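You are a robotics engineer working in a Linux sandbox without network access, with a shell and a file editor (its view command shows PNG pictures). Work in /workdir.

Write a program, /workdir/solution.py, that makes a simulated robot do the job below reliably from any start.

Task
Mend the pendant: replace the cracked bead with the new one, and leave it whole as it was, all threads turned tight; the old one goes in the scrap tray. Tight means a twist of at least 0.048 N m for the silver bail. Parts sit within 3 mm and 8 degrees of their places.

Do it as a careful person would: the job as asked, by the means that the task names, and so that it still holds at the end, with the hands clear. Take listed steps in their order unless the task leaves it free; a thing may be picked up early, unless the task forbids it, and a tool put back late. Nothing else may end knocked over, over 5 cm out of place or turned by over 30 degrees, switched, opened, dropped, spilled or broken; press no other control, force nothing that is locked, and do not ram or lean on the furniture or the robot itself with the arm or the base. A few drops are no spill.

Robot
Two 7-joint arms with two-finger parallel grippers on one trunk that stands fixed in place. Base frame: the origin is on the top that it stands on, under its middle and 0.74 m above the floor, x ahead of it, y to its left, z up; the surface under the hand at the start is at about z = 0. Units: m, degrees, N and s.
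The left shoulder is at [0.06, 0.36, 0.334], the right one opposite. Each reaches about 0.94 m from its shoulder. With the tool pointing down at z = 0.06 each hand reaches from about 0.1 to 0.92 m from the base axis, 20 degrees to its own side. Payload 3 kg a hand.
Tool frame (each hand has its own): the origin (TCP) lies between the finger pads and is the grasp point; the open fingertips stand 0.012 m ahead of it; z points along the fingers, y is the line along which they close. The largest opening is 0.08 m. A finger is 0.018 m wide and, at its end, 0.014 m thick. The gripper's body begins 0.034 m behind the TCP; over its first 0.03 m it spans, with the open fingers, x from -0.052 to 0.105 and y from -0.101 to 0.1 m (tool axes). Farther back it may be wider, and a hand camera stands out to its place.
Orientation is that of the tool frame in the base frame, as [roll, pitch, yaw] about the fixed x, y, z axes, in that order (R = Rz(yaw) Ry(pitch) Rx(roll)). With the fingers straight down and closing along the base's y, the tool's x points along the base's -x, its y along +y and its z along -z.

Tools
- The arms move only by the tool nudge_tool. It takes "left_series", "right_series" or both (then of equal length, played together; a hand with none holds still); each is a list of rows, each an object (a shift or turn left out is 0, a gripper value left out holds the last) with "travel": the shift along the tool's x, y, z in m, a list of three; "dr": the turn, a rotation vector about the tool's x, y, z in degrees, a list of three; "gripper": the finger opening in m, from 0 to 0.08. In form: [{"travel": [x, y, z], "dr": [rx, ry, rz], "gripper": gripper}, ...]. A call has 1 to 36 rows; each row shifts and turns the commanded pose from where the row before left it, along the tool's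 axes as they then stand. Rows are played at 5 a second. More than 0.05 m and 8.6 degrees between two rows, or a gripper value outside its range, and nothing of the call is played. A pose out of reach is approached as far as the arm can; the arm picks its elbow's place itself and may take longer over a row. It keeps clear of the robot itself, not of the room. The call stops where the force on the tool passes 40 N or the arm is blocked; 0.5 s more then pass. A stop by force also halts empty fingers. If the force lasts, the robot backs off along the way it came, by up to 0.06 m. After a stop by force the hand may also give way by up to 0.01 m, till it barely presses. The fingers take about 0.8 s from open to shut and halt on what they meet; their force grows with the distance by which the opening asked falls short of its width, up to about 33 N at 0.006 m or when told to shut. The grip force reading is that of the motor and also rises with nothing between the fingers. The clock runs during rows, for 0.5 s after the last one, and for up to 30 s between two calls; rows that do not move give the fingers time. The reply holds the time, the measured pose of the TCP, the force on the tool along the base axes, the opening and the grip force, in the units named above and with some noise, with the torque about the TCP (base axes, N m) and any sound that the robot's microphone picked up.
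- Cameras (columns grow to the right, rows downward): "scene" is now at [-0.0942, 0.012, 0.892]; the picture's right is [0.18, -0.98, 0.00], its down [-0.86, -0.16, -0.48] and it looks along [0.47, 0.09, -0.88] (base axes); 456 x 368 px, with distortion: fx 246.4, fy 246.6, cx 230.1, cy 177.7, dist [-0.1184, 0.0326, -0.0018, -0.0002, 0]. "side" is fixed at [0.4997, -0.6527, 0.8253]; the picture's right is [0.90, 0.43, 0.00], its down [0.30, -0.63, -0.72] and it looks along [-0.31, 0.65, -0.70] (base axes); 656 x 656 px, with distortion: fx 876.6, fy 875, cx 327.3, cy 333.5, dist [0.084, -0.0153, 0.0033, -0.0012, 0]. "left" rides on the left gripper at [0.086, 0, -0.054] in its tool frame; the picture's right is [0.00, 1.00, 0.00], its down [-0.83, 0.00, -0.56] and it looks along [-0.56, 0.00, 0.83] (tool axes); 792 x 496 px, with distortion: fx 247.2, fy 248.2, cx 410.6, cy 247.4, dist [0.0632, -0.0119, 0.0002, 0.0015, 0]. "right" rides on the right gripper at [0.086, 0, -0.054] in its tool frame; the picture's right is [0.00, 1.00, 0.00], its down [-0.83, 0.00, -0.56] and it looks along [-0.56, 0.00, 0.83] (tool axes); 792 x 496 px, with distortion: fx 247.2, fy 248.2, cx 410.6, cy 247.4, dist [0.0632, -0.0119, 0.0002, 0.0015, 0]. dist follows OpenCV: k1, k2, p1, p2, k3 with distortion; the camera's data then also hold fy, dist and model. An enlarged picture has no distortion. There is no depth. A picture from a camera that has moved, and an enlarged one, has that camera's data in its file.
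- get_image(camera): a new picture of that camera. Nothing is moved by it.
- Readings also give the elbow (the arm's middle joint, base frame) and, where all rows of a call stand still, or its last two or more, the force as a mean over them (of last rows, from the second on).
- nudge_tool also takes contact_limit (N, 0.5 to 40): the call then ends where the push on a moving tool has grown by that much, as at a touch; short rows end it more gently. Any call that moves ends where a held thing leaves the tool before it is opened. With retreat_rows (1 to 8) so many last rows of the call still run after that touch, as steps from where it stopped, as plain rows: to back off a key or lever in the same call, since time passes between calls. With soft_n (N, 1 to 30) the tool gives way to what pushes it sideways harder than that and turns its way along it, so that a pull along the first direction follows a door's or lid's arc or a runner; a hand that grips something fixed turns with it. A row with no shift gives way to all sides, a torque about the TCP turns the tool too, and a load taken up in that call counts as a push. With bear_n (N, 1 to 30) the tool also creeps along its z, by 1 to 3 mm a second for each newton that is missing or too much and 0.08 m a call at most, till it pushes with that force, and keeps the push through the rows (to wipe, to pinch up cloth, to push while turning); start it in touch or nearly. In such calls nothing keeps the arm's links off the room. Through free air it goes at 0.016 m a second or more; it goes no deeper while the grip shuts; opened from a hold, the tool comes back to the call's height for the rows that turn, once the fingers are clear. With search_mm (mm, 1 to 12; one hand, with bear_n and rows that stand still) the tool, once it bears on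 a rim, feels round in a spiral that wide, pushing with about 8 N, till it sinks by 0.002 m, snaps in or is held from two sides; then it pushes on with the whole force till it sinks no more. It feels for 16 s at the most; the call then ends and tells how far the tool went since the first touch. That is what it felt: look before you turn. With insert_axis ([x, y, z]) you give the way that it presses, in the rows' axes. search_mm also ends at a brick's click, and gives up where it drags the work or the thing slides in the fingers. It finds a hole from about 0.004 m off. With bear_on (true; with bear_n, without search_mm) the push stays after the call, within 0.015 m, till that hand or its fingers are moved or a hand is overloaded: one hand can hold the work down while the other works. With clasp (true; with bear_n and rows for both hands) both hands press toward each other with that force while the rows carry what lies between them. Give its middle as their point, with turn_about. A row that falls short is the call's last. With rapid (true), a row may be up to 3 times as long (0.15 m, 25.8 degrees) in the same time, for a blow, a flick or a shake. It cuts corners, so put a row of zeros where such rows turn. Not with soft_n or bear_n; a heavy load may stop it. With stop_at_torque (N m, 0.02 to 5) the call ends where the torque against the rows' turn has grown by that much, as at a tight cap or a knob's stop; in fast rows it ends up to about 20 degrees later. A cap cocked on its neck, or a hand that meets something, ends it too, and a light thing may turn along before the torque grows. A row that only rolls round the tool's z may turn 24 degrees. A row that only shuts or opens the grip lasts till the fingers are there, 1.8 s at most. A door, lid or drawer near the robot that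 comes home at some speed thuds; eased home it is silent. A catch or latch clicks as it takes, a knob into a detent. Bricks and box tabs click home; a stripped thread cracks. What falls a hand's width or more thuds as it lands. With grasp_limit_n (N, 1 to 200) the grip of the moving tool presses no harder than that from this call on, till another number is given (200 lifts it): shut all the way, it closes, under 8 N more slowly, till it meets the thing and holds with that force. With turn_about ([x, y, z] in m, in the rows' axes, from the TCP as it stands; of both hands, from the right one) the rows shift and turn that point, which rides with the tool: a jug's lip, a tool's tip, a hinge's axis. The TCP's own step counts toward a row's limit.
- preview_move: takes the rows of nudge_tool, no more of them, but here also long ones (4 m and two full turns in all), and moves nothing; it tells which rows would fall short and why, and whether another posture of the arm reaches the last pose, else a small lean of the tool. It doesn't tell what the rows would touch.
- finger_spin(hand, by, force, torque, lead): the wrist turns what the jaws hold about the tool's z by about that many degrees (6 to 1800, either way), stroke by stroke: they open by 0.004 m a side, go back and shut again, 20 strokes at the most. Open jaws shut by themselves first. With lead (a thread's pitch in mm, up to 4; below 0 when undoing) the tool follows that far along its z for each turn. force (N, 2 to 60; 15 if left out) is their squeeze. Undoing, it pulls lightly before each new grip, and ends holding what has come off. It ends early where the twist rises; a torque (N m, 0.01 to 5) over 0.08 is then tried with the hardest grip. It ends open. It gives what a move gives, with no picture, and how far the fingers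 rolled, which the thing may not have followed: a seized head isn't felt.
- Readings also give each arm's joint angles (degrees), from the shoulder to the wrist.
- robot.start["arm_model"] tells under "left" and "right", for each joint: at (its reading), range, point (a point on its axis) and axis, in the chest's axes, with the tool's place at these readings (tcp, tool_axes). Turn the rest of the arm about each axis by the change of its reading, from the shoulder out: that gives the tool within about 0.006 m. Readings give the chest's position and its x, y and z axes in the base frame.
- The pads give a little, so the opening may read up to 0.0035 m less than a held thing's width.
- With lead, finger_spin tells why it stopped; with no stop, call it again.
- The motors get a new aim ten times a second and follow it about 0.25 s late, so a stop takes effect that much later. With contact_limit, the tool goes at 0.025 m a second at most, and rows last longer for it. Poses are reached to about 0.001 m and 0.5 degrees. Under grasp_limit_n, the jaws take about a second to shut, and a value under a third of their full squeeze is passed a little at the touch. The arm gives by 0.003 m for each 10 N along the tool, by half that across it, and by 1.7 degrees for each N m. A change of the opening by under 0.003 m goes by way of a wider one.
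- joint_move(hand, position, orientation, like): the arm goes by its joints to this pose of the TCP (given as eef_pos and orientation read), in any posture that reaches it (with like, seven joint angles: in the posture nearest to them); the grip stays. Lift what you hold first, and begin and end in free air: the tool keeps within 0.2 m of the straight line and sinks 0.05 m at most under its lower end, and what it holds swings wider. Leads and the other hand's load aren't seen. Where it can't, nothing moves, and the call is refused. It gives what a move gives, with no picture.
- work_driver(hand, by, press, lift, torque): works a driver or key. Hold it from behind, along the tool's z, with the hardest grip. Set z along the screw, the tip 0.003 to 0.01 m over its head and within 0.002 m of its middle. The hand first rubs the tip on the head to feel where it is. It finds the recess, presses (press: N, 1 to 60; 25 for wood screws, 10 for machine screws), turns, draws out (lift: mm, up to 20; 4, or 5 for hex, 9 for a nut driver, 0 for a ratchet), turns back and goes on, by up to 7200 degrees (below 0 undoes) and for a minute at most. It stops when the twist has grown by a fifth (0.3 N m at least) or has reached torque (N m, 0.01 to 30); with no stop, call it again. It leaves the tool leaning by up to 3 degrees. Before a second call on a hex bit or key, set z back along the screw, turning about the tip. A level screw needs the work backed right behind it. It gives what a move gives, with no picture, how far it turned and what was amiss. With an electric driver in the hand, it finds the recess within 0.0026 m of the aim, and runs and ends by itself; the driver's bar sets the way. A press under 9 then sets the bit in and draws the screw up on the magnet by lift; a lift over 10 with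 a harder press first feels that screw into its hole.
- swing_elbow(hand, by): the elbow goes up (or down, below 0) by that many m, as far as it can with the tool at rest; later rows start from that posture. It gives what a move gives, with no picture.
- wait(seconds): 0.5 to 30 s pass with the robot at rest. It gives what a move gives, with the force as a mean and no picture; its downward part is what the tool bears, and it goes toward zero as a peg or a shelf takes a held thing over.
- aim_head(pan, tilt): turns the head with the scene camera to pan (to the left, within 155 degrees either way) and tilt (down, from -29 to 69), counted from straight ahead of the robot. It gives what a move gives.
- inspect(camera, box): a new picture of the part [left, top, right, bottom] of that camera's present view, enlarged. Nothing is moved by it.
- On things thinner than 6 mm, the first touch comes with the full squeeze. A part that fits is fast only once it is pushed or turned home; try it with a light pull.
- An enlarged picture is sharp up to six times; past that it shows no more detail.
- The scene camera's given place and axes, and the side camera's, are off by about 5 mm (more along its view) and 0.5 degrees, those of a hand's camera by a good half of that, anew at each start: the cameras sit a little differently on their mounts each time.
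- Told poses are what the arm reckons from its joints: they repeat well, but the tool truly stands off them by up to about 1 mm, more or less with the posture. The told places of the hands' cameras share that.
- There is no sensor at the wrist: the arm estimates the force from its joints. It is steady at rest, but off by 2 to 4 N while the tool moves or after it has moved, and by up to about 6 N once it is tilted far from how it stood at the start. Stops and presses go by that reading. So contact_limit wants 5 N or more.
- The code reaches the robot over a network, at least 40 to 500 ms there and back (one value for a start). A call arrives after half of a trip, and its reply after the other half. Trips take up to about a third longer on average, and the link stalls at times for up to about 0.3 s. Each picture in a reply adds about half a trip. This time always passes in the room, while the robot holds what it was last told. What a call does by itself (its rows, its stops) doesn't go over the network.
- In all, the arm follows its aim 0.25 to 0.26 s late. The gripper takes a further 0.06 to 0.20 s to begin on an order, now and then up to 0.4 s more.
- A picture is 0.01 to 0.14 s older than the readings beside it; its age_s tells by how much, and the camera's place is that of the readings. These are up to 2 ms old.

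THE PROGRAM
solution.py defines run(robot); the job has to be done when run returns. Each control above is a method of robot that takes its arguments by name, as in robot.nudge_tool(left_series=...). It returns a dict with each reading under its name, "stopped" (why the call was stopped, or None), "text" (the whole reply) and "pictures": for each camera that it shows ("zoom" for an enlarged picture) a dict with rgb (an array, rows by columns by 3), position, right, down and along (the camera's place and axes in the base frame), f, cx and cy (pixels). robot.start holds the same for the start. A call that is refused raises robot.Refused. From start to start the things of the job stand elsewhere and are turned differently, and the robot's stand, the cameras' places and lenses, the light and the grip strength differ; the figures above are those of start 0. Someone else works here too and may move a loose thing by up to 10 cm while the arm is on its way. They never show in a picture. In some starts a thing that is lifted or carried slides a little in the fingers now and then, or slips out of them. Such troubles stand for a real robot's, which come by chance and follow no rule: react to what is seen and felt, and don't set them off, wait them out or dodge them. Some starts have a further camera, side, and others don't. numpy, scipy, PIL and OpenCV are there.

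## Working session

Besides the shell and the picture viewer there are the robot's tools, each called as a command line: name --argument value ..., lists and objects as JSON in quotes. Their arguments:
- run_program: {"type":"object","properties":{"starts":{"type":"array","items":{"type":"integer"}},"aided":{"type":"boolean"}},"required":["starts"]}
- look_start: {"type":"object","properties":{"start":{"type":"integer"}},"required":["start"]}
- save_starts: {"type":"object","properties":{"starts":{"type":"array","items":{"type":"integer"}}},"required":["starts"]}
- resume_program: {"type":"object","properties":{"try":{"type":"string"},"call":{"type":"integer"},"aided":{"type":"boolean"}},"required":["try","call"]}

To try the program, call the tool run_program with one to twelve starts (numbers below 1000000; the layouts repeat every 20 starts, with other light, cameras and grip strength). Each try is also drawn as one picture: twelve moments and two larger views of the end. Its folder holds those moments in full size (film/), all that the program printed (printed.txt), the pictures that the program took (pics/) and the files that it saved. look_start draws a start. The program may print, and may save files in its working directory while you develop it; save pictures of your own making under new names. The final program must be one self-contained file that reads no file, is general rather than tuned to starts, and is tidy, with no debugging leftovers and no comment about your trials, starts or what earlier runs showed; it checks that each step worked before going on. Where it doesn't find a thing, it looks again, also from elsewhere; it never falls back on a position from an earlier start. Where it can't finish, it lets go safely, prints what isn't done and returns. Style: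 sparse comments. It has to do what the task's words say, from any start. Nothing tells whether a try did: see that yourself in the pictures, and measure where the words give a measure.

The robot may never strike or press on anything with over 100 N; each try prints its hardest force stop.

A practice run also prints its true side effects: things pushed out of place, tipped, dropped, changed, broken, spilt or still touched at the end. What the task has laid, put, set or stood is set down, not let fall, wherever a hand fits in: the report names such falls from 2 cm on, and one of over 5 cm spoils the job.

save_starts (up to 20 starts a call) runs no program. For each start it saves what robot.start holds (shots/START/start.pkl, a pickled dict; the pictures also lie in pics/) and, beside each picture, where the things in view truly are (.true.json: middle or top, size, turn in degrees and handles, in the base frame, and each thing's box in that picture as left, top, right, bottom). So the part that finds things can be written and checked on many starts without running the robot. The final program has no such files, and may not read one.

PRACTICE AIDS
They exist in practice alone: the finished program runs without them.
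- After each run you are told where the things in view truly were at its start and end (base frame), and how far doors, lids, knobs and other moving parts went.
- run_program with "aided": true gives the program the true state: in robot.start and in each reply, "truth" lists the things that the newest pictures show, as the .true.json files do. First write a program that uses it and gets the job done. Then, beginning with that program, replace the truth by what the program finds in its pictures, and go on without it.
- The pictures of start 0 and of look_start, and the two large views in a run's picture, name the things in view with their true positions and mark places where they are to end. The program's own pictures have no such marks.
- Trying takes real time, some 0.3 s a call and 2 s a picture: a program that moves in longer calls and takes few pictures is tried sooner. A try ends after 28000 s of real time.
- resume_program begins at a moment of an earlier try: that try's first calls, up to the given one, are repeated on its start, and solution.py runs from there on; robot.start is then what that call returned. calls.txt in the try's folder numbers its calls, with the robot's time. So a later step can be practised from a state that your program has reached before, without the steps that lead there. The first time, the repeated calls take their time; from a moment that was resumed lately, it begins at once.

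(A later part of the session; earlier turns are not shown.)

View /workdir/dev/a.png

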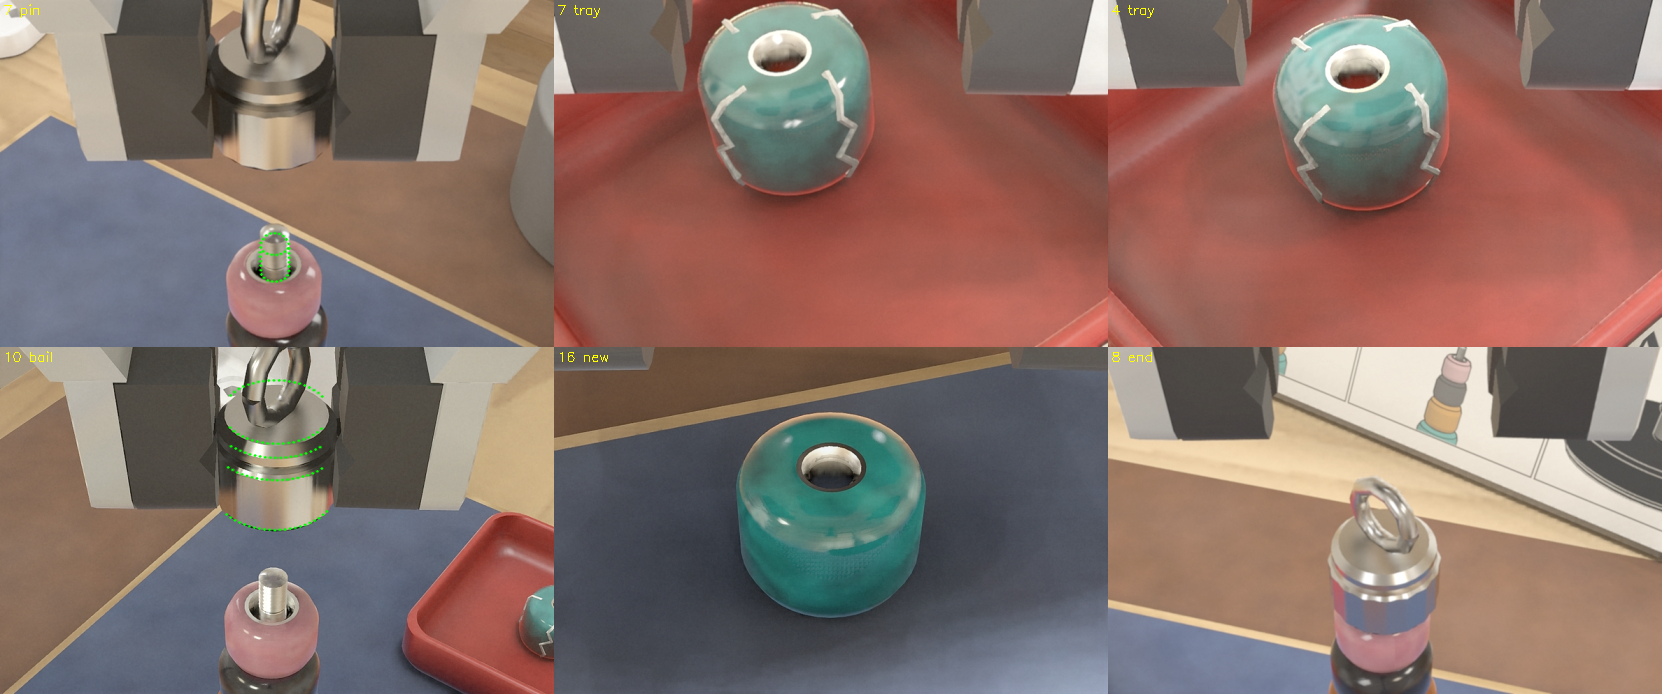

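```bash
cd /workdir/dev; ls -la; wc -l m_*.py; cat build.py; cat m_motion.py
```

```text
total 13784
drwxr-xr-x 2 agent agent    4096 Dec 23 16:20 .
drwxr-xr-x 7 agent agent    4096 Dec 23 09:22 ..
-rw-r--r-- 1 agent agent 1358543 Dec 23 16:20 a.png
-rw-r--r-- 1 agent agent 2275826 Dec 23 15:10 b.png
-rw-r--r-- 1 agent agent     239 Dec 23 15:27 build.py
-rw-r--r-- 1 agent agent     701 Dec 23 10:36 dm.py
-rw-r--r-- 1 agent agent    1274 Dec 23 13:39 e1.py
-rw-r--r-- 1 agent agent    1107 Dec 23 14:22 e2.py
-rw-r--r-- 1 agent agent    4186 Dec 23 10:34 lib.py
-rw-r--r-- 1 agent agent     258 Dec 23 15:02 load.py
-rw-r--r-- 1 agent agent    5040 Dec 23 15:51 m_debug.py
-rw-r--r-- 1 agent agent    6652 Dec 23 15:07 m_fit.py
-rw-r--r-- 1 agent agent    6530 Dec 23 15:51 m_hand.py
-rw-r--r-- 1 agent agent   24957 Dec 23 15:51 m_job.py
-rw-r--r-- 1 agent agent    4977 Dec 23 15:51 m_motion.py
-rw-r--r-- 1 agent agent    1186 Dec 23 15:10 m_shapes.py
-rw-r--r-- 1 agent agent    4371 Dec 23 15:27 m_survey.py
-rw-r--r-- 1 agent agent     805 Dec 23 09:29 mont.py
-rw-r--r-- 1 agent agent    1166 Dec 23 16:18 odd.py
-rw-r--r-- 1 agent agent    7452 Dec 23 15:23 old_motion.py
-rw-r--r-- 1 agent agent    1495 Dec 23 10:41 ov.py
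-rw-r--r-- 1 agent agent    7155 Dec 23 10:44 quick.py
-rw-r--r-- 1 agent agent 5313089 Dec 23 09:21 scenes.png
-rw-r--r-- 1 agent agent 4905015 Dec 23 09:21 sides.png
-rw-r--r-- 1 agent agent   53713 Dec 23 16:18 sol_020.py
-rw-r--r-- 1 agent agent    1389 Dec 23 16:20 sv.py
-rw-r--r-- 1 agent agent     767 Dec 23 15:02 t1.py
-rw-r--r-- 1 agent agent     923 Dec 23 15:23 t10.py
-rw-r--r-- 1 agent agent     421 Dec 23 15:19 t11.py
-rw-r--r-- 1 agent agent    2577 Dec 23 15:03 t2.py
-rw-r--r-- 1 agent agent    1312 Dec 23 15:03 t3.py
-rw-r--r-- 1 agent agent    4017 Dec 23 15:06 t4.py
-rw-r--r-- 1 agent agent    1537 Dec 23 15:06 t5.py
-rw-r--r-- 1 agent agent     667 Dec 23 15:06 t6.py
-rw-r--r-- 1 agent agent    2438 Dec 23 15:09 t7.py
-rw-r--r-- 1 agent agent     253 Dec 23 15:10 t8.py
-rw-r--r-- 1 agent agent    1125 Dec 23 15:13 t9.py
-rw-r--r-- 1 agent agent    1686 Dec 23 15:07 vt.py
   83 m_debug.py
  136 m_fit.py
  140 m_hand.py
  544 m_job.py
  135 m_motion.py
   26 m_shapes.py
   91 m_survey.py
 1155 total
import sys
mods=['m_motion','m_fit','m_shapes','m_survey','m_hand','m_job']
extra=sys.argv[1:]
if extra!=['final']: mods+=['m_debug']+extra
open('/workdir/solution.py','w').write(''.join(open(f'/workdir/dev/{m}.py').read() for m in mods))
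from collections import namedtuple

import cv2
import numpy as np
from scipy import ndimage
from scipy.spatial.transform import Rotation

UP = np.array([0.0, 0.0, 1.0])
TIP = 0.012            # fingertips ahead of the TCP
SAFE_Z = 0.19
BOARD_Z = 0.008
VICE_Z = 0.023
VICE_RADIUS = 0.046
TRAY_FLOOR = 0.004
PIN_Z = 0.14
GRIP_N = 15
SHOULDERS = {"left": np.array([0.06, 0.36]), "right": np.array([0.06, -0.36])}

Slab = namedtuple("Slab", "centre turn half")
Stance = namedtuple("Stance", "pos yaw tilt")


class Trouble(Exception):
    """A step did not work; it may be tried again."""


def unit(v):
    return v / np.linalg.norm(v, axis=-1, keepdims=True)


def heading(degrees):
    return np.array([np.cos(np.radians(degrees)), np.sin(np.radians(degrees)), 0.0])


def azimuth(v):
    return np.degrees(np.arctan2(v[1], v[0]))


def rotation_vector(matrix):
    return Rotation.from_matrix(matrix).as_rotvec(degrees=True)


def attitude(yaw, tilt=0.0):
    """Tool axes with the fingers down; the camera looks toward yaw, and tilt raises it."""
    return Rotation.from_euler("ZY", [yaw, tilt], degrees=True).as_matrix() @ np.diag([-1.0, 1.0, -1.0])


# ---------------------------------------------------------------- clearance

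def box_points(low, high, step=0.012):
    axes = [np.linspace(a, b, int(np.ceil((b - a) / step)) + 1) for a, b in zip(low, high)]
    points = np.stack(np.meshgrid(*axes), -1).reshape(-1, 3)
    return points[((points == low) | (points == high)).any(1)]


BODY = np.vstack([box_points((-0.024, -0.101, -0.046), (0.024, 0.101, -0.034)),
                  box_points((-0.032, -0.101, -0.16), (0.032, 0.101, -0.046)),
                  box_points((-0.047, -0.047, -0.26), (0.047, 0.047, -0.095)),
                  box_points((-0.052, -0.024, -0.085), (-0.028, 0.024, -0.034)),
                  box_points((0.03, -0.008, -0.1), (0.075, 0.008, -0.05)),
                  box_points((0.07, -0.016, -0.085), (0.108, 0.016, -0.04))])
FINGER = np.vstack([box_points((-0.009, 0.0, -0.006), (0.009, 0.0145, 0.009), 0.005),
                    box_points((-0.006, 0.0, 0.009), (0.006, 0.0145, TIP), 0.005),
                    box_points((-0.0105, 0.011, -0.034), (0.0105, 0.027, -0.014), 0.008)])


def column(flat, height):
    """Distance to a thing that stands on the table, from the distances to its outline and its top."""
    return np.hypot(np.maximum(flat, 0), np.maximum(height, 0)) + np.minimum(np.maximum(flat, height), 0)


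def outside(slab, points):
    d = np.abs((points[..., :2] - slab.centre) @ np.c_[heading(slab.turn), heading(slab.turn + 90)][:2]) - slab.half
    return column(d[..., 0], d[..., 1])


def apart(points, centre):
    return np.linalg.norm(points[..., :2] - centre[:2], axis=-1)


def round_thing(centre, radius, top):
    return lambda p: column(apart(p, centre) - radius, p[:, 2] - top)


def square_thing(slab, top):
    return lambda p: column(outside(slab, p), p[:, 2] - top)


def tray_thing(slab):
    return lambda p: column(np.abs(outside(slab, p) + 0.002) - 0.002, p[:, 2] - 0.028)


def leaflet_thing(foot):
    def distance(p):
        d = p - np.r_[foot.centre, 0.0]
        back, side = d @ heading(foot.turn), np.abs(d @ heading(foot.turn + 90)) - foot.half[1]
        return column(side, np.maximum(0.504 * p[:, 2] - 0.864 * back, p[:, 2] - 0.265))
    return distance


ROBOT_THINGS = [square_thing(Slab(np.zeros(2), 0, (0.068, 0.026)), 0.112), round_thing(np.zeros(2), 0.05, 0.08),
                round_thing(np.array([-0.02, 0]), 0.02, 0.3),
                *[round_thing(s, 0.085, 0.3) for s in SHOULDERS.values()]]


def arm_room(side, flange):
    """1 where the arm is at ease, 0 or less too near a shoulder or too far out."""
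    own = apart(flange, SHOULDERS[side])
    return min((own - 0.295) / 0.04, (0.78 - own) / 0.04, (apart(flange, SHOULDERS[side] * [1, -1]) - 0.19) / 0.08, 1.0)


def room_for(side, stance, opening, things):
    """1 where the hand has room to spare, 0 where it touches or cannot reach."""
    axes = attitude(stance.yaw, stance.tilt)
    flange = stance.pos - 0.207 * axes[:, 2]
    room = arm_room(side, flange)
    if room <= 0:
        return 0.0
    body = BODY @ axes.T + stance.pos
    finger = FINGER + [0, opening / 2, 0]
    fingers = np.vstack([finger, finger * [1, -1, 1]]) @ axes.T + stance.pos
    wrist = (flange + 0.088 * np.r_[unit(SHOULDERS[side] - flange[:2]), 0.0])[None]
    body_gap = min([body[:, 2].min() - BOARD_Z] + [min(t(body).min(), t(wrist)[0] - 0.06) for t in things])
    finger_gap = min(t(fingers).min() for t in things)
    return np.clip([(body_gap - 0.003) / 0.017, (finger_gap - 0.0005) / 0.006, room], 0, 1).prod() ** 0.6


def tip_depth(tilt):
    """How far the fingers reach below the TCP."""
    return -(FINGER @ attitude(0, tilt)[2]).min()


def easy_yaw(side, pos):
    """The yaw at which the last joint is in the middle of its range."""
    return azimuth(pos[:2] - SHOULDERS[side]) + (-45 if side == "left" else 45)
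```

```bash
cd /workdir/dev; cat m_fit.py m_shapes.py
```

```text
# ---------------------------------------------------------------- pictures

class View:
    """A picture taken from origin; the rows of axes are its right, down and along."""

    def __init__(self, picture, origin, axes, blinds=()):
        self.rgb, self.origin, self.axes = picture["rgb"], origin, axes
        self.focal = np.array([picture["f"], picture.get("fy", picture["f"])])
        self.centre = np.array([picture["cx"], picture["cy"]])
        self.dist = picture.get("dist")
        self.slopes = {}
        self.covers = [polygon(self.project(cloud))[1:] for cloud in blinds]

    def project(self, points):
        d = (points - self.origin) @ self.axes.T
        flat = d[..., :2] / np.maximum(d[..., 2:], 1e-3)
        if self.dist is not None:
            r2 = np.minimum((flat ** 2).sum(-1, keepdims=True), 4.0)
            bend = np.array([self.dist[3], self.dist[2]])
            flat = flat * (1 + self.dist[0] * r2 + self.dist[1] * r2 ** 2 + 2 * flat @ bend[:, None]) + r2 * bend
        return flat * self.focal + self.centre

    def inside(self, pixels, margin=3):
        return ((pixels > margin) & (pixels < np.array(self.rgb.shape[1::-1]) - margin)).all(-1)

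    def scale(self, point):
        """Pixels per metre there."""
        return self.focal[0] / max((point - self.origin) @ self.axes[2], 0.02)

    def edges(self, pixels, normals, blur):
        """The step in colour across the normals, less that along them."""
        if blur not in self.slopes:
            smooth = cv2.GaussianBlur(np.sqrt(self.rgb.astype(np.float32) + 4), (0, 0), blur)
            self.slopes[blur] = [cv2.Sobel(smooth, -1, dx, 1 - dx, scale=blur * 2.5 / 8) for dx in (1, 0)]
        gx, gy = (sample(g, pixels) for g in self.slopes[blur])
        nx, ny = normals.T.astype(np.float32)[:, :, None]
        return np.linalg.norm(gx * nx + gy * ny, axis=-1) - np.linalg.norm(gx * ny - gy * nx, axis=-1)


def polygon(pixels):
    """The convex hull: which points, where they are, and each side's outward normal."""
    order = cv2.convexHull(pixels.astype(np.float32), returnPoints=False)[:, 0]
    corners = pixels[order]
    return order, corners, unit((np.roll(corners, -1, 0) - corners)[:, ::-1] * [1, -1] + 1e-9)


def sample(image, pixels):
    return cv2.remap(image, pixels.astype(np.float32), None, cv2.INTER_LINEAR)


def saturate(step):
    step = np.maximum(step, 0)
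    return step / (step + 0.8)


# ---------------------------------------------------------------- fitting shapes to pictures

def turned(profile, sides=40):
    """Points on a body of revolution about z; the profile is (radius, z) in mm."""
    angles = np.linspace(0, 2 * np.pi, sides, endpoint=False)
    return np.vstack([np.c_[r * np.cos(angles), r * np.sin(angles), np.full(sides, z)] for r, z in profile]) / 1000


def outline(view, shapes, pos, axes, spacing=0.0006):
    """Points on the outlines of convex shapes, each of which hides the later ones, and their normals."""
    points, normals, covers = [], [], list(view.covers)
    for cloud in shapes:
        order, corners, outward = polygon(view.project(cloud @ axes.T + pos))
        length = np.linalg.norm(np.roll(corners, -1, 0) - corners, axis=1) + 1e-9
        ends = np.cumsum(length)
        total = ends[-1] if len(order) > 2 else ends[0]
        count = int(np.clip(total / (spacing * view.scale(pos)), 6, 120))
        at = (np.arange(count) + 0.5) * total / count
        i = np.searchsorted(ends, at)
        rest = ((ends[i] - at) / length[i])[:, None]
        spots = cloud[order[i]] * rest + cloud[np.roll(order, -1)[i]] * (1 - rest)
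        pixels = view.project(spots @ axes.T + pos)
        shown = np.ones(count, bool)
        for cover, facing in covers:
            shown &= ((pixels[:, None] - cover) * facing).sum(-1).max(1) > 1.5
        points.append(spots[shown])
        normals.append(outward[i][shown])
        if len(order) > 2:
            covers.append((corners, outward))
    return np.vstack(points), np.vstack(normals)


def search(views, shapes, pos, axes, offsets, step):
    """The best of the offsets from pos, and its score."""
    total = np.zeros(len(offsets))
    for view in views:
        points, normals = outline(view, shapes, pos, axes, 2 * step)
        pixels = view.project(points @ axes.T + pos + offsets[:, None])
        blur = max(round(0.5 * step * view.scale(pos)), 1)
        total += saturate(view.edges(pixels, normals, blur)).mean(1)
    return pos + offsets[total.argmax()], total.max() / len(views)


def grid(spread, step, frame=np.eye(3)):
    ticks = [np.arange(-round(s / step), round(s / step) + 1) * step for s in spread]
    return np.stack(np.meshgrid(*ticks), -1).reshape(-1, 3) @ frame.T


def refine(views, shapes, pos, axes, freedom, frame=np.eye(3), prior=None):
    """Pulls the outlines onto the edges. freedom: how far pos (m) and axes (rad) may go along frame."""
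    freedom = np.asarray(freedom, float)
    state = np.r_[frame.T @ (pos - (pos if prior is None else prior)), 0, 0, 0]
    base, upright = pos - frame @ state[:3], axes

    def pose(s):
        return base + frame @ s[:3], Rotation.from_rotvec(frame @ s[3:]).as_matrix() @ upright

    for reach in (0.0008, 0.0005, 0.0003, 0.0003, 0.0003):
        pos, axes = pose(state)
        rows, gaps, weights, scores = [], [], [], []
        for view in views:
            points, normals = outline(view, shapes, pos, axes)
            pixels, scale = view.project(points @ axes.T + pos), view.scale(pos)
            ticks = np.linspace(-1, 1, 25)
            span = max(reach * scale, 2.0)
            steps = view.edges(pixels + span * ticks[:, None, None] * normals, normals, 1.5)
            best = (steps * np.exp(-ticks[:, None] ** 2)).argmax(0)
            weight = saturate(steps[best, np.arange(len(best))]) * view.inside(pixels) / (1 + (3 * ticks[best]) ** 2)
            moved = [pose(state + 1e-4 * e) for e in np.eye(6)]
            rows.append(np.array([((view.project(points @ r.T + p) - pixels) * normals).sum(1) for p, r in moved]).T
                        / (1e-4 * scale))
            gaps.append(span * ticks[best] / scale)
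            weights.append(weight)
            scores.append(saturate(steps[10:15].max(0))[view.inside(pixels)].sum() / len(best))
        rows, gaps, weights = np.vstack(rows), np.concatenate(gaps), np.concatenate(weights) / 0.0002 ** 2
        stiffness = 1 / np.maximum(freedom, 1e-7) ** 2
        state = state + np.linalg.solve(rows.T * weights @ rows + np.diag(stiffness),
                                        rows.T * weights @ gaps - stiffness * state)
    return (*pose(state), np.mean(scores))


def pad_edges(opening):
    lines = np.array([[(-8.5, 1, -5.55), (-8.5, 7.5, -5.55)], [(8, 2, 10.25), (8, 8.5, 10.25)],
                      [(8.5, 9.45, -4.5), (8.5, 9.45, 9)], [(-7.5, 8.15, -5.55), (7.5, 8.15, -5.55)],
                      [(-8.5, 0, -5), (-8.5, 0, 0)]]) / 1000 + [0, opening / 2, 0]
    return [*lines, *(lines * [1, -1, 1])]


def pad_blocks(opening):
    block = box_points((-0.009, opening / 2 - 0.0008, -0.006), (0.009, opening / 2 + 0.015, 0.0115), 1.0)
    return [block, block * [1, -1, 1]]


def bead_shapes(radius, height):
    """The mouth of the bore, the liner's rim and the rounded body, about the bead's middle."""
    half = height / 2
    corner = 0.5 * half
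    arc = np.radians([0, 20, 40, 60])
    profile = [(radius - corner * (1 - np.cos(a)), s * (half - corner * (1 - np.sin(a)))) for a in arc for s in (1, -1)]
    return [turned([(3.4, half)]), turned([(3.95, half)]), turned(profile)]


BAIL_SHAPES = [turned([(5.95, 5.3)]), turned([(5.95, 5.3), (7.0, 4.3)]), turned([(7.5, 1.8)]),
               turned([(7.5, 1.8), (7.5, -5.2)])]
PIN_SHAPES = [turned([(0.9, 0), (1.6, -0.4), (1.95, -1.1)], 20), turned([(2.0, -1.1), (2.0, -6.2)], 20)]
```

```bash
cd /workdir/dev; cat m_survey.py m_hand.py
```

```text
# ---------------------------------------------------------------- maps of the table

CELL = 0.0015
TONE_SPREAD = np.array([0.2, 0.22, 0.35])
AREA = np.stack(np.meshgrid(np.arange(0.04, 0.54, CELL), np.arange(-0.42, 0.42, CELL), indexing="ij"), -1)


def tones(rgb):
    """Redness, blueness and brightness, on log scales."""
    r, g, b = np.moveaxis(np.log(np.asarray(rgb, np.float32) + 4), -1, 0)
    return np.stack([r - g, b - g, (r + g + b) / 3], -1)


def from_above(view, height):
    """The tones of the plane at that height, and where the picture shows it."""
    points = np.dstack([AREA, np.full(AREA.shape[:2], height)])
    pixels = view.project(points)
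    shown = view.inside(pixels) & (unit(points - view.origin) @ view.axes[2] > 0.45)
    return cv2.GaussianBlur(tones(sample(view.rgb, pixels)), (0, 0), 0.8), shown


def disc(radius):
    return cv2.getStructuringElement(cv2.MORPH_ELLIPSE, (2 * round(radius / CELL) + 1,) * 2)


def patches(mask, thin=0.003):
    """The places of the cells in each sizeable patch of the mask, the largest first."""
    labels, count = ndimage.label(cv2.morphologyEx(mask.astype(np.uint8), cv2.MORPH_OPEN, disc(thin)))
    sizes = np.bincount(labels.ravel())[1:]
    return [AREA[labels == i + 1].astype(np.float32) for i in np.argsort(-sizes)[:6] if sizes[i] > 400]


def board_tone(view):
    tone, shown = from_above(view, BOARD_Z)
    blue = np.where(shown, np.minimum(tone[..., 1], 0.15 - tone[..., 0]), -1)
    window = (round(0.14 / CELL), round(0.3 / CELL))
    i, j = np.unravel_index(ndimage.uniform_filter(blue, window, mode="constant", cval=-1).argmax(), blue.shape)
    near = (np.abs(AREA - AREA[i, j]) < [0.07, 0.15]).all(-1)
    return np.median(tone[near & shown], 0)


def find_board(view, base):
    tone, shown = from_above(view, BOARD_Z)
    for cells in patches(shown & (np.linalg.norm((tone - base) * [1, 1, 0.15], axis=-1) < 0.24)):
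        centre, sides, turn = cv2.minAreaRect(cells)
        if abs(min(sides) - 0.2) < 0.03 and abs(max(sides) - 0.4) < 0.04:
            return Slab(np.array(centre), turn, np.array(sides) / 2 + 0.006)


def find_tray(view, base):
    tone, shown = from_above(view, 0.018)
    tone -= base
    for cells in patches(shown & (tone[..., 0] > 0.6) & (tone[..., 0] + tone[..., 1] > 0.16), 0.0015):
        centre, sides, turn = cv2.minAreaRect(cells)
        if 0.062 < min(sides) and max(sides) < 0.1 and len(cells) * CELL ** 2 > 0.5 * np.prod(sides):
            return Slab(np.array(centre), turn, np.full(2, 0.0375))


def find_vice(view, base):
    tone, shown = from_above(view, VICE_Z)
    grey = shown * np.exp(-(((tone - base - [0.12, -0.27, 0.05]) / [0.2, 0.17, 0.8]) ** 2).sum(-1))
    inner, outer = (cv2.filter2D(grey, -1, k / k.sum()) for k in (disc(VICE_RADIUS), disc(1.4 * VICE_RADIUS)))
    match = 2 * (inner - outer) * (AREA[..., 0] < 0.33)
    if match.max() > 0.25:
        return np.r_[AREA[np.unravel_index(match.argmax(), match.shape)], VICE_Z]


def find_leaflet(view, base):
    """The edge on which it stands, as a flat slab."""
    tone, shown = from_above(view, 0.0)
    paper = shown & ((tone - base) @ [-1, 1, 0.3] > -0.47) & (tone[..., 2] > base[2] + 0.6)
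    for cells in patches(ndimage.binary_fill_holes(paper), 0.0015)[:1]:
        corners = cv2.approxPolyDP(cv2.convexHull(cells), 0.006, True)[:, 0].astype(float)
        sides = np.roll(corners, -1, 0) - corners
        i = (-sides[:, 1] - 0.5 * np.abs(sides[:, 0])).argmax()
        if np.linalg.norm(sides[i]) > 0.15:
            return Slab(corners[i] + sides[i] / 2, azimuth(sides[i]) + 90, np.array([0, np.linalg.norm(sides[i]) / 2]))


def blobs(view, base, part):
    """How much each place looks like the part: a small spot unlike all round it, of about its colour."""
    tone, shown = from_above(view, BOARD_Z + part.radius)
    spot = disc(0.7 * part.radius)
    tone = (tone - base) / TONE_SPREAD
    middle = cv2.filter2D(tone, -1, spot / spot.sum())
    steps = [np.linalg.norm(middle - np.roll(tone, np.round(heading(a)[:2] * (part.radius + 0.007) / CELL).astype(int),
                                             (0, 1)), axis=-1) for a in range(0, 360, 30)]
    unlike = np.linalg.norm(middle - np.array(part.tone) / TONE_SPREAD, axis=-1)
    return np.minimum(np.sort(steps, 0)[1], 3) / (1 + unlike ** 2 / 3) * ndimage.binary_erosion(shown, iterations=4)


# ---------------------------------------------------------------- hands

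def rows_between(start, end, steps, lean=np.zeros(3)):
    """Rows for a straight move from one stance to another, in these shares; a lean to the side is taken out."""
    def axes_at(done):
        angles = np.multiply(start[1:], 1 - done) + np.multiply(end[1:], done)
        return attitude(*angles) @ Rotation.from_rotvec(lean * (1 - done), degrees=True).as_matrix()

    return [{"travel": (axes_at(done - step).T @ (end.pos - start.pos) * step).tolist(),
             "dr": rotation_vector(axes_at(done - step).T @ axes_at(done)).tolist()}
            for step, done in zip(steps, np.cumsum(steps))]


class Hand:
    def __init__(self, robot, side):
        self.robot, self.side, self.reply = robot, side, robot.start
        self.sign = 1 if side == "left" else -1
        self.wide = robot.start["pictures"][side]
        self.lens = np.array([0.086, 0, -0.054])
        self.lens_axes = np.array([self.wide[k] for k in ("right", "down", "along")]) @ self.axes

    def read(self, name):
        return np.array(self.reply[f"{self.side}_{name}"], float)

    @property
    def pos(self):
        return self.read("eef_pos")

    @property
    def axes(self):
        return Rotation.from_euler("xyz", self.read("orientation"), degrees=True).as_matrix()

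    @property
    def width(self):
        return float(self.read("width"))

    @property
    def stance(self):
        """The present pose, its yaw unwrapped by the last joint."""
        axes = self.axes
        yaw = azimuth(axes[:, 1]) - 90
        rough = azimuth(self.pos[:2] - SHOULDERS[self.side]) + self.sign * self.read("joint angles")[6]
        tilt = np.degrees(np.arctan2(axes[2, 0], -axes[2, 2]))
        return Stance(self.pos, yaw + 360 * round((rough - yaw) / 360), tilt)

    def play(self, rows, **options):
        for i in range(0, len(rows), 36):
            self.reply = self.robot.nudge_tool(**{f"{self.side}_series": rows[i:i + 36]}, **options)
            if self.reply["stopped"]:
                return False
        return True

    def move(self, pos, yaw=None, tilt=None, opening=None, speed=0.15, **options):
        """A straight move, eased at both ends; False if it was stopped."""
        start = self.stance
        end = Stance(np.asarray(pos, float), start.yaw if yaw is None else yaw, start.tilt if tilt is None else tilt)
        lean = rotation_vector(attitude(start.yaw, start.tilt).T @ self.axes)
        turn = np.hypot(end.yaw - start.yaw, end.tilt - start.tilt) + np.linalg.norm(lean)
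        count = int(np.ceil(max(np.linalg.norm(end.pos - start.pos) / (0.2 * speed), turn / 7.5, 1)))
        steps = np.ones(count) if count < 3 else np.r_[0.5, np.ones(count - 1), 0.5]
        rows = rows_between(start, end, steps / steps.sum(), lean)
        if opening is not None:
            rows[0]["gripper"] = opening
        return self.play(rows + [{}], **options)

    def go(self, pos, yaw=None, tilt=None, **options):
        """A move that has to arrive."""
        for _ in range(2):
            if not self.move(pos, yaw, tilt, **options):
                raise Trouble(f"the {self.side} hand {self.reply['stopped']}")
            if np.linalg.norm(self.pos - pos) < 0.002 and (yaw is None or abs(self.stance.yaw - yaw) < 2):
                return
        raise Trouble(f"the {self.side} hand fell short")

    def lower(self, pos, limit):
        """Down to pos or to a touch; how far above it the hand has stopped."""
        self.move(pos, speed=0.02, contact_limit=limit)
        return self.pos[2] - pos[2]

    def rise(self, height=SAFE_Z, speed=0.15):
        if self.pos[2] < height - 0.003:
            self.go(np.r_[self.pos[:2], height], speed=speed)

    def lift_elbow(self):
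        if self.read("elbow")[2] < 0.56:
            self.reply = self.robot.swing_elbow(hand=self.side, by=0.3)

    def travel(self, pos, yaw, tilt=0.0, opening=None):
        """Up, across above everything on the board, and down."""
        self.rise()
        self.lift_elbow()
        self.go(np.r_[pos[:2], max(pos[2], SAFE_Z)], yaw, tilt, opening=opening)
        self.lift_elbow()
        if pos[2] < SAFE_Z:
            self.go(pos, yaw, tilt)

    def can_reach(self, stance):
        """Whether travel would get there."""
        now = self.stance
        way = [now, *(s._replace(pos=np.r_[s.pos[:2], max(s.pos[2], SAFE_Z)]) for s in (now, stance)), stance]
        rows = [row for a, b, n in zip(way, way[1:], (1, 6, 2)) for row in rows_between(a, b, np.ones(n) / n)]
        return "every row is in reach" in self.robot.preview_move(**{f"{self.side}_series": rows})["text"]

    def go_home(self):
        self.travel(np.array([0.45, 0.34 * self.sign, 0.41]), 0.0)

    def grip(self, opening, force=200):
        self.play([{"gripper": opening}, {}, {}], grasp_limit_n=force)

    def spin(self, **options):
        """Turns what the jaws hold, and tells why that ended."""
        self.reply = self.robot.finger_spin(hand=self.side, force=GRIP_N, **options)
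        return self.reply["text"]

    def view(self, picture, blind=True):
        pos, axes = self.pos, self.axes
        pads = [block @ axes.T + pos for block in pad_blocks(self.width)]
        return View(picture, pos + axes @ self.lens, self.lens_axes @ axes.T, pads if blind else ())

    def look(self, point=None, span=0.0, blind=True):
        """The camera's whole picture, or an enlarged one that spans at least so much round point."""
        if point is None:
            return self.view(self.robot.get_image(camera=self.side)["pictures"][self.side])
        wide = self.view(self.wide)
        half = np.array([1.59, 1]) * np.clip(span * wide.scale(point) / 2, 41, 200)
        centre = np.clip(wide.project(point), half, wide.rgb.shape[1::-1] - half)
        box = [int(v) for v in (*(centre - half), *(centre + half))]
        return self.view(self.robot.inspect(camera=self.side, box=box)["pictures"]["zoom"], blind)

    def calibrate(self):
        """Finds where the camera sits from how it sees the open fingers."""
        view = self.look(self.pos + 0.003 * self.axes[:, 2], 0.08, blind=False)
        pads = pad_edges(self.width)
        pos, _ = search([view], pads, self.pos, self.axes, grid((0.007, 0.007, 0.012), 0.0008, view.axes.T), 0.0008)
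        pos, _, score = refine([view], pads, pos, self.axes, [0.01] * 3 + [0] * 3)
        if score > 0.6:
            self.lens = self.lens + self.axes.T @ (self.pos - pos)
        return score > 0.6
```

```bash
cd /workdir/dev; cat -n m_job.py | sed -n 1,290p
```

```text
     1	
     2	
     3	# ---------------------------------------------------------------- the parts
     4	
     5	HOVER = 0.028           # the TCP above the pin's top, with a held part clear of it
     6	PALM = 0.032            # the TCP goes no farther below the pin's top with the hand upright
     7	PITCH = 0.8
     8	TORQUE = 0.06
     9	TILTS = (-22, -15, 0, 15, 30, 36)
    10	
    11	
    12	class Part:
    13	    """seat: its middle above the pin's top; hold: the TCP above its middle; tone: its colour against the board's."""
    14	
    15	    def __init__(self, name, radius, height, seat, hold, tone, shapes=None):
    16	        self.name, self.radius, self.height, self.seat, self.hold, self.tone = name, radius, height, seat, hold, tone
    17	        self.shapes = shapes or bead_shapes(1000 * radius, 1000 * height)
    18	        self.state = "pin"      # or tight, held, loose, tray, lost
    19	        self.pos, self.axes = None, np.eye(3)
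    20	        self.turn = 0.0         # about the vertical, since it left the pin
    21	
    22	    @property
    23	    def upright(self):
    24	        return self.axes[2, 2] > 0.9
    25	
    26	    def depth(self, axes):
    27	        """How far it reaches below its middle."""
    28	        return max(-(self.shapes[-1] @ axes[2]).min(), self.height / 2 * axes[2, 2])
    29	
    30	    def has_colour(self, view, pos, axes, base):
    31	        pixels = view.project(0.8 * self.shapes[-1] @ axes.T + pos)
    32	        tone = np.median(tones(sample(view.rgb, pixels[None])[0]), 0)
    33	        return np.linalg.norm((tone - base - self.tone) / TONE_SPREAD) < 3
    34	
    35	
    36	def leaning(direction, angle):
    37	    """The axes of a part whose top leans that way."""
    38	    return Rotation.from_euler("ZY", [direction, angle], degrees=True).as_matrix()
    39	
    40	
    41	def fit_level(views, shapes, pos, axes=np.eye(3), spread=0.004, rise=0.0, turn=0.0):
    42	    """Where the shapes are near pos, at its height give or take rise: pos, axes and score."""
    43	    step = max(0.0004, 1.5 / views[0].scale(pos))
    44	    pos, _ = search(views, shapes, pos, axes, grid((spread, spread, rise), step), step)
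    45	    return refine(views, shapes, pos, axes, [0.01, 0.01, rise, 0, 0, turn])
    46	
    47	
    48	# ---------------------------------------------------------------- the bench
    49	
    50	class Bench:
    51	    """What stands where, as the hands' cameras have seen it."""
    52	
    53	    def __init__(self, robot):
    54	        self.hands = [Hand(robot, side) for side in SHOULDERS]
    55	        self.hand = self.worker = self.hands[0]
    56	        teal = (-0.5, -0.3, 0.35)
    57	        self.bail = Part("bail", 0.0075, 0.012, 0.0, 0.008, (0.15, -0.4, 0.8), BAIL_SHAPES)
    58	        self.beads = [Part("pink bead", 0.007, 0.01, -0.012, 0.009, (0.5, -0.26, 0.45)),
    59	                      Part("black bead", 0.0078, 0.011, -0.0225, 0.0085, (0.2, -0.3, -0.4)),
    60	                      Part("amber bead", 0.009, 0.013, -0.0345, 0.0075, (0.72, -1.1, -0.1))]
    61	        self.cracked = Part("cracked bead", 0.011, 0.016, -0.049, 0.009, teal)
    62	        self.new = Part("new bead", 0.011, 0.016, -0.049, 0.009, teal)
    63	        self.parts = [self.bail, *self.beads, self.cracked, self.new]
    64	        self.bail.state, self.new.state = "tight", "lost"
    65	        self.base = self.board = self.tray = self.leaflet = self.pin = None
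    66	        self.pin_known = False
    67	
    68	    @property
    69	    def yaw(self):
    70	        """The hand's yaw for work at the pendant."""
    71	        return -15.0 * self.worker.sign
    72	
    73	    def use(self, hand):
    74	        if hand is not self.hand:
    75	            self.hand.go_home()
    76	            self.hand = hand
    77	
    78	    def overviews(self):
    79	        """Pictures of the whole table from one place after another."""
    80	        hand = self.hand
    81	        for x, y, yaw in ((0.21, 0.0, 0), (0.27, -0.16, 0), (0.3, 0.1, 0), (0.3, -0.05, -70)):
    82	            hand.travel(np.array([x, y * hand.sign, 0.32]), yaw * hand.sign)
    83	            yield hand.look()
    84	
    85	    def survey(self):
    86	        """Maps the table and returns the last picture of it."""
    87	        board = tray = vice = None
    88	        for view in self.overviews():
    89	            if board is None:
    90	                self.base = board_tone(view)
    91	            board, tray = board or find_board(view, self.base), tray or find_tray(view, self.base)
    92	            vice = find_vice(view, self.base) if vice is None else vice
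    93	            self.leaflet = find_leaflet(view, self.base) or self.leaflet
    94	            if board and tray and vice is not None:
    95	                self.board, self.tray = board, tray
    96	                if self.pin is None or apart(vice, self.pin) > 0.005:
    97	                    self.pin, self.pin_known = np.r_[vice[:2], PIN_Z], False
    98	                return view
    99	        raise Trouble("the board, the tray and the vice were not all found")
   100	
   101	    def things(self, part, floor):
   102	        """What the hand has to keep clear of while it works on a part that stands at that height."""
   103	        capped = self.bail.state in ("pin", "tight")
   104	        things = [*ROBOT_THINGS, round_thing(self.pin, 0.012, self.pin[2] + 0.018 * capped), tray_thing(self.tray)]
   105	        things += [round_thing(p.pos, p.radius + 0.002, p.pos[2] + 0.017)
   106	                   for p in self.parts if p is not part and p.state in ("loose", "tray")]
   107	        if self.leaflet:
   108	            things.append(leaflet_thing(self.leaflet))
   109	        if floor < VICE_Z - 0.002:
   110	            things.append(round_thing(self.pin, VICE_RADIUS, VICE_Z))
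   111	        if floor < 0.002:
   112	            things.append(square_thing(self.board, BOARD_Z))
   113	        return things
   114	
   115	    def floors(self, point):
   116	        """The heights at which a part may stand there."""
   117	        vice, board = apart(point, self.pin) - VICE_RADIUS, outside(self.board, point)
   118	        if outside(self.tray, point) < 0:
   119	            return [TRAY_FLOOR + rise for rise in (0, BOARD_Z / 2, BOARD_Z)]
   120	        return [VICE_Z] * int(vice < 0.004) + [BOARD_Z] * int(vice > 0 and board < 0.006) + [0.0] * int(board > 0.002)
   121	
   122	    def measure(self, part, near, spread=0.005):
   123	        """Looks closely at that place; if the part is there, notes how it stands."""
   124	        view = self.hand.look(near, 0.04)
   125	        ray = near - view.origin
   126	        fits = []
   127	        for stands in ([leaning(part.turn, 0)], [leaning(a, 90) for a in range(0, 360, 20)]):
   128	            for axes in stands:
   129	                for floor in {f for reach in (0.9, 1, 1.1) for f in self.floors(view.origin + reach * ray)}:
   130	                    pos = near + ray * (floor + part.depth(axes) - near[2]) / ray[2]
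   131	                    if floor in self.floors(pos):
   132	                        fits.append(fit_level([view], part.shapes, pos, axes, spread, turn=0.2 * (len(stands) > 1)))
   133	            if any(score > 0.65 for _, _, score in fits):
   134	                break
   135	        pos, axes, score = max(fits, key=lambda fit: fit[2], default=(near, np.eye(3), 0))
   136	        if score < 0.45 or not part.has_colour(view, pos, axes, self.base):
   137	            return False
   138	        part.pos, part.axes = pos, axes
   139	        part.state = "tray" if outside(self.tray, pos) < 0 else "loose"
   140	        return True
   141	
   142	    def seek(self, part, view):
   143	        """Tries the likeliest spots in a picture of the table."""
   144	        like = blobs(view, self.base, part)
   145	        height = BOARD_Z + part.radius
   146	        known = [p.pos for p in self.parts if p is not part and p.state in ("loose", "tray")]
   147	        for point in known + [np.r_[self.pin[:2], z] for z in np.arange(0.06, 0.16, 0.005)]:
   148	            scale = (view.origin[2] - height) / (view.origin[2] - point[2])
   149	            like[apart(AREA, view.origin + (point - view.origin) * scale) < 0.011 * scale] = 0
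   150	        if self.leaflet:
   151	            like[leaflet_thing(self.leaflet)(np.c_[AREA.reshape(-1, 2), np.zeros(like.size)]).reshape(like.shape) < 0] = 0
   152	        for _ in range(5):
   153	            spot = AREA[np.unravel_index(like.argmax(), like.shape)]
   154	            if like.max() < 0.3:
   155	                break
   156	            if self.measure(part, np.r_[spot, height], 0.007):
   157	                return True
   158	            like[apart(AREA, spot) < 0.012] = 0
   159	        return False
   160	
   161	    def find(self, part):
   162	        if not self.seek(part, self.survey()) and not any(self.seek(part, view) for view in self.overviews()):
   163	            raise Trouble(f"the {part.name} was not found")
   164	
   165	    def sight(self, shapes, above, rise, yaw):
   166	        """The pendant's top from two sides: its place (None if it is not there) and the last picture."""
   167	        self.use(self.worker)
   168	        hand, over = self.hand, self.pin + above * UP
   169	        hand.travel(over, yaw + np.copysign(60, easy_yaw(hand.side, over) - yaw))
   170	        views = [hand.look(self.pin + 0.01 * UP, 0.045)]
   171	        hand.go(over, yaw)
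   172	        views.append(hand.look(self.pin + 0.01 * UP, 0.045))
   173	        pos, _, score = fit_level(views, shapes, self.pin + (rise - 0.002) * UP, spread=0.005, rise=rise)
   174	        return pos if score > 0.45 else None, views[1]
   175	
   176	    def sight_bail(self):
   177	        """The height of the bail on the pin, or None."""
   178	        pos, view = self.sight(BAIL_SHAPES, 0.04, 0.004, self.yaw)
   179	        if pos is not None and self.bail.has_colour(view, pos, np.eye(3), self.base):
   180	            self.pin[:2] = pos[:2]
   181	            return pos[2]
   182	
   183	    def over_pin(self, yaw):
   184	        """Brings the hand over the bare pin, and returns the picture in which it has found the pin's top."""
   185	        self.use(self.worker)
   186	        if self.pin_known:
   187	            self.hand.travel(self.pin + HOVER * UP, yaw)
   188	            view = self.hand.look(self.pin + 0.01 * UP, 0.045)
   189	            pos, _, score = fit_level([view], PIN_SHAPES, self.pin)
   190	            if score > 0.45:
   191	                self.pin = pos
   192	                return view
   193	        for again in (False, True):
   194	            if again:
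   195	                self.survey()
   196	            pos, view = self.sight(PIN_SHAPES, HOVER, 0.002, yaw)
   197	            if pos is not None:
   198	                self.pin, self.pin_known = pos, True
   199	                return view
   200	        raise Trouble("the pin was not found")
   201	
   202	    def on_seat(self, part):
   203	        """Whether the bead is in its place on the pin; the hand is over the pin."""
   204	        seat = self.pin + part.seat * UP
   205	        view = self.hand.look(seat, 0.04)
   206	        pos, axes, score = fit_level([view], part.shapes, seat, spread=0.0016)
   207	        return score > 0.45 and part.has_colour(view, pos, axes, self.base)
   208	
   209	    def locate(self, part):
   210	        if part is self.bail:
   211	            there = self.sight_bail() is not None
   212	        else:
   213	            self.over_pin(self.yaw)
   214	            there = self.on_seat(part)
   215	        if there:
   216	            part.state = "pin"
   217	        else:
   218	            self.find(part)
   219	
   220	
   221	# ---------------------------------------------------------------- the job
   222	
   223	class Job(Bench):
   224	    def __init__(self, robot):
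   225	        super().__init__(robot)
   226	        self.grasp = self.grasp_axes = None     # the held part, in the tool frame
   227	        self.seated = None                      # the bail's height when tight
   228	
   229	    def choose(self, hand, stances, opening, things):
   230	        """The stance with most room that the arm can reach; each comes with a cost."""
   231	        rated = [(room_for(hand.side, s, opening, things), cost, s) for s, cost in stances]
   232	        rated = sorted((r for r in rated if r[0] > 0), key=lambda r: r[1] - r[0])
   233	        if rated:
   234	            self.use(hand)
   235	        return next((s for _, _, s in rated[:40:2] if hand.can_reach(s)), None)
   236	
   237	    def yaws(self, hand, point):
   238	        """Yaws within the wrist's range, each with its cost."""
   239	        easy = easy_yaw(hand.side, point)
   240	        return [(yaw, 0.002 * abs(yaw + 15 * hand.sign) + 0.001 * abs(yaw - easy)) for yaw in easy + np.arange(-130, 131, 10)]
   241	
   242	    def holds(self, part):
   243	        return -0.004 < self.hand.width - 2 * part.radius < 0.0015
   244	
   245	    def note_grasp(self, part, pos, axes):
   246	        if not self.holds(part):
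   247	            part.state = "lost"
   248	            raise Trouble(f"the {part.name} is not in the fingers")
   249	        self.grasp = self.hand.axes.T @ (pos - self.hand.pos) * [1, 0, 1]
   250	        self.grasp_axes = self.hand.axes.T @ axes
   251	        part.state = "held"
   252	
   253	    def close_on(self, part, stance, pos, axes):
   254	        if self.hand.lower(stance.pos, 10) > 0.002:
   255	            raise Trouble(f"the fingers met something on their way to the {part.name}")
   256	        self.hand.grip(0, GRIP_N)
   257	        self.note_grasp(part, pos, axes)
   258	
   259	    def at_bail(self):
   260	        """Brings the open fingers round the bail, and returns its height."""
   261	        height = self.sight_bail()
   262	        if height is None:
   263	            self.survey()
   264	            height = self.sight_bail()
   265	        if height is None:
   266	            self.bail.state = "lost"
   267	            raise Trouble("the bail is not on the pin")
   268	        self.hand.go(np.r_[self.pin[:2], height + 0.024], opening=0.028)
   269	        if self.hand.lower(np.r_[self.pin[:2], height + self.bail.hold], 10) > 0.002:
   270	            raise Trouble("the fingers met something on their way to the bail")
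   271	        return height
   272	
   273	    def unscrew(self):
   274	        height = self.at_bail()
   275	        if self.seated is None:
   276	            self.seated = self.pin[2] = height
   277	        hand = self.hand
   278	        self.bail.state = "pin"
   279	        hand.spin(by=-1800, lead=-PITCH)
   280	        if self.holds(self.bail):
   281	            self.note_grasp(self.bail, hand.pos - (self.bail.hold + 0.001) * UP, np.eye(3))
   282	            hand.rise(self.pin[2] + HOVER, 0.05)
   283	
   284	    def tighten(self):
   285	        self.at_bail()
   286	        hand = self.hand
   287	        if "rose" not in hand.spin(by=1800, lead=PITCH, torque=TORQUE):
   288	            return
   289	        # The first stop can come a little short of the seat: follow it up with a slow turn, then test.
   290	        hand.go(hand.pos, self.yaw)
```

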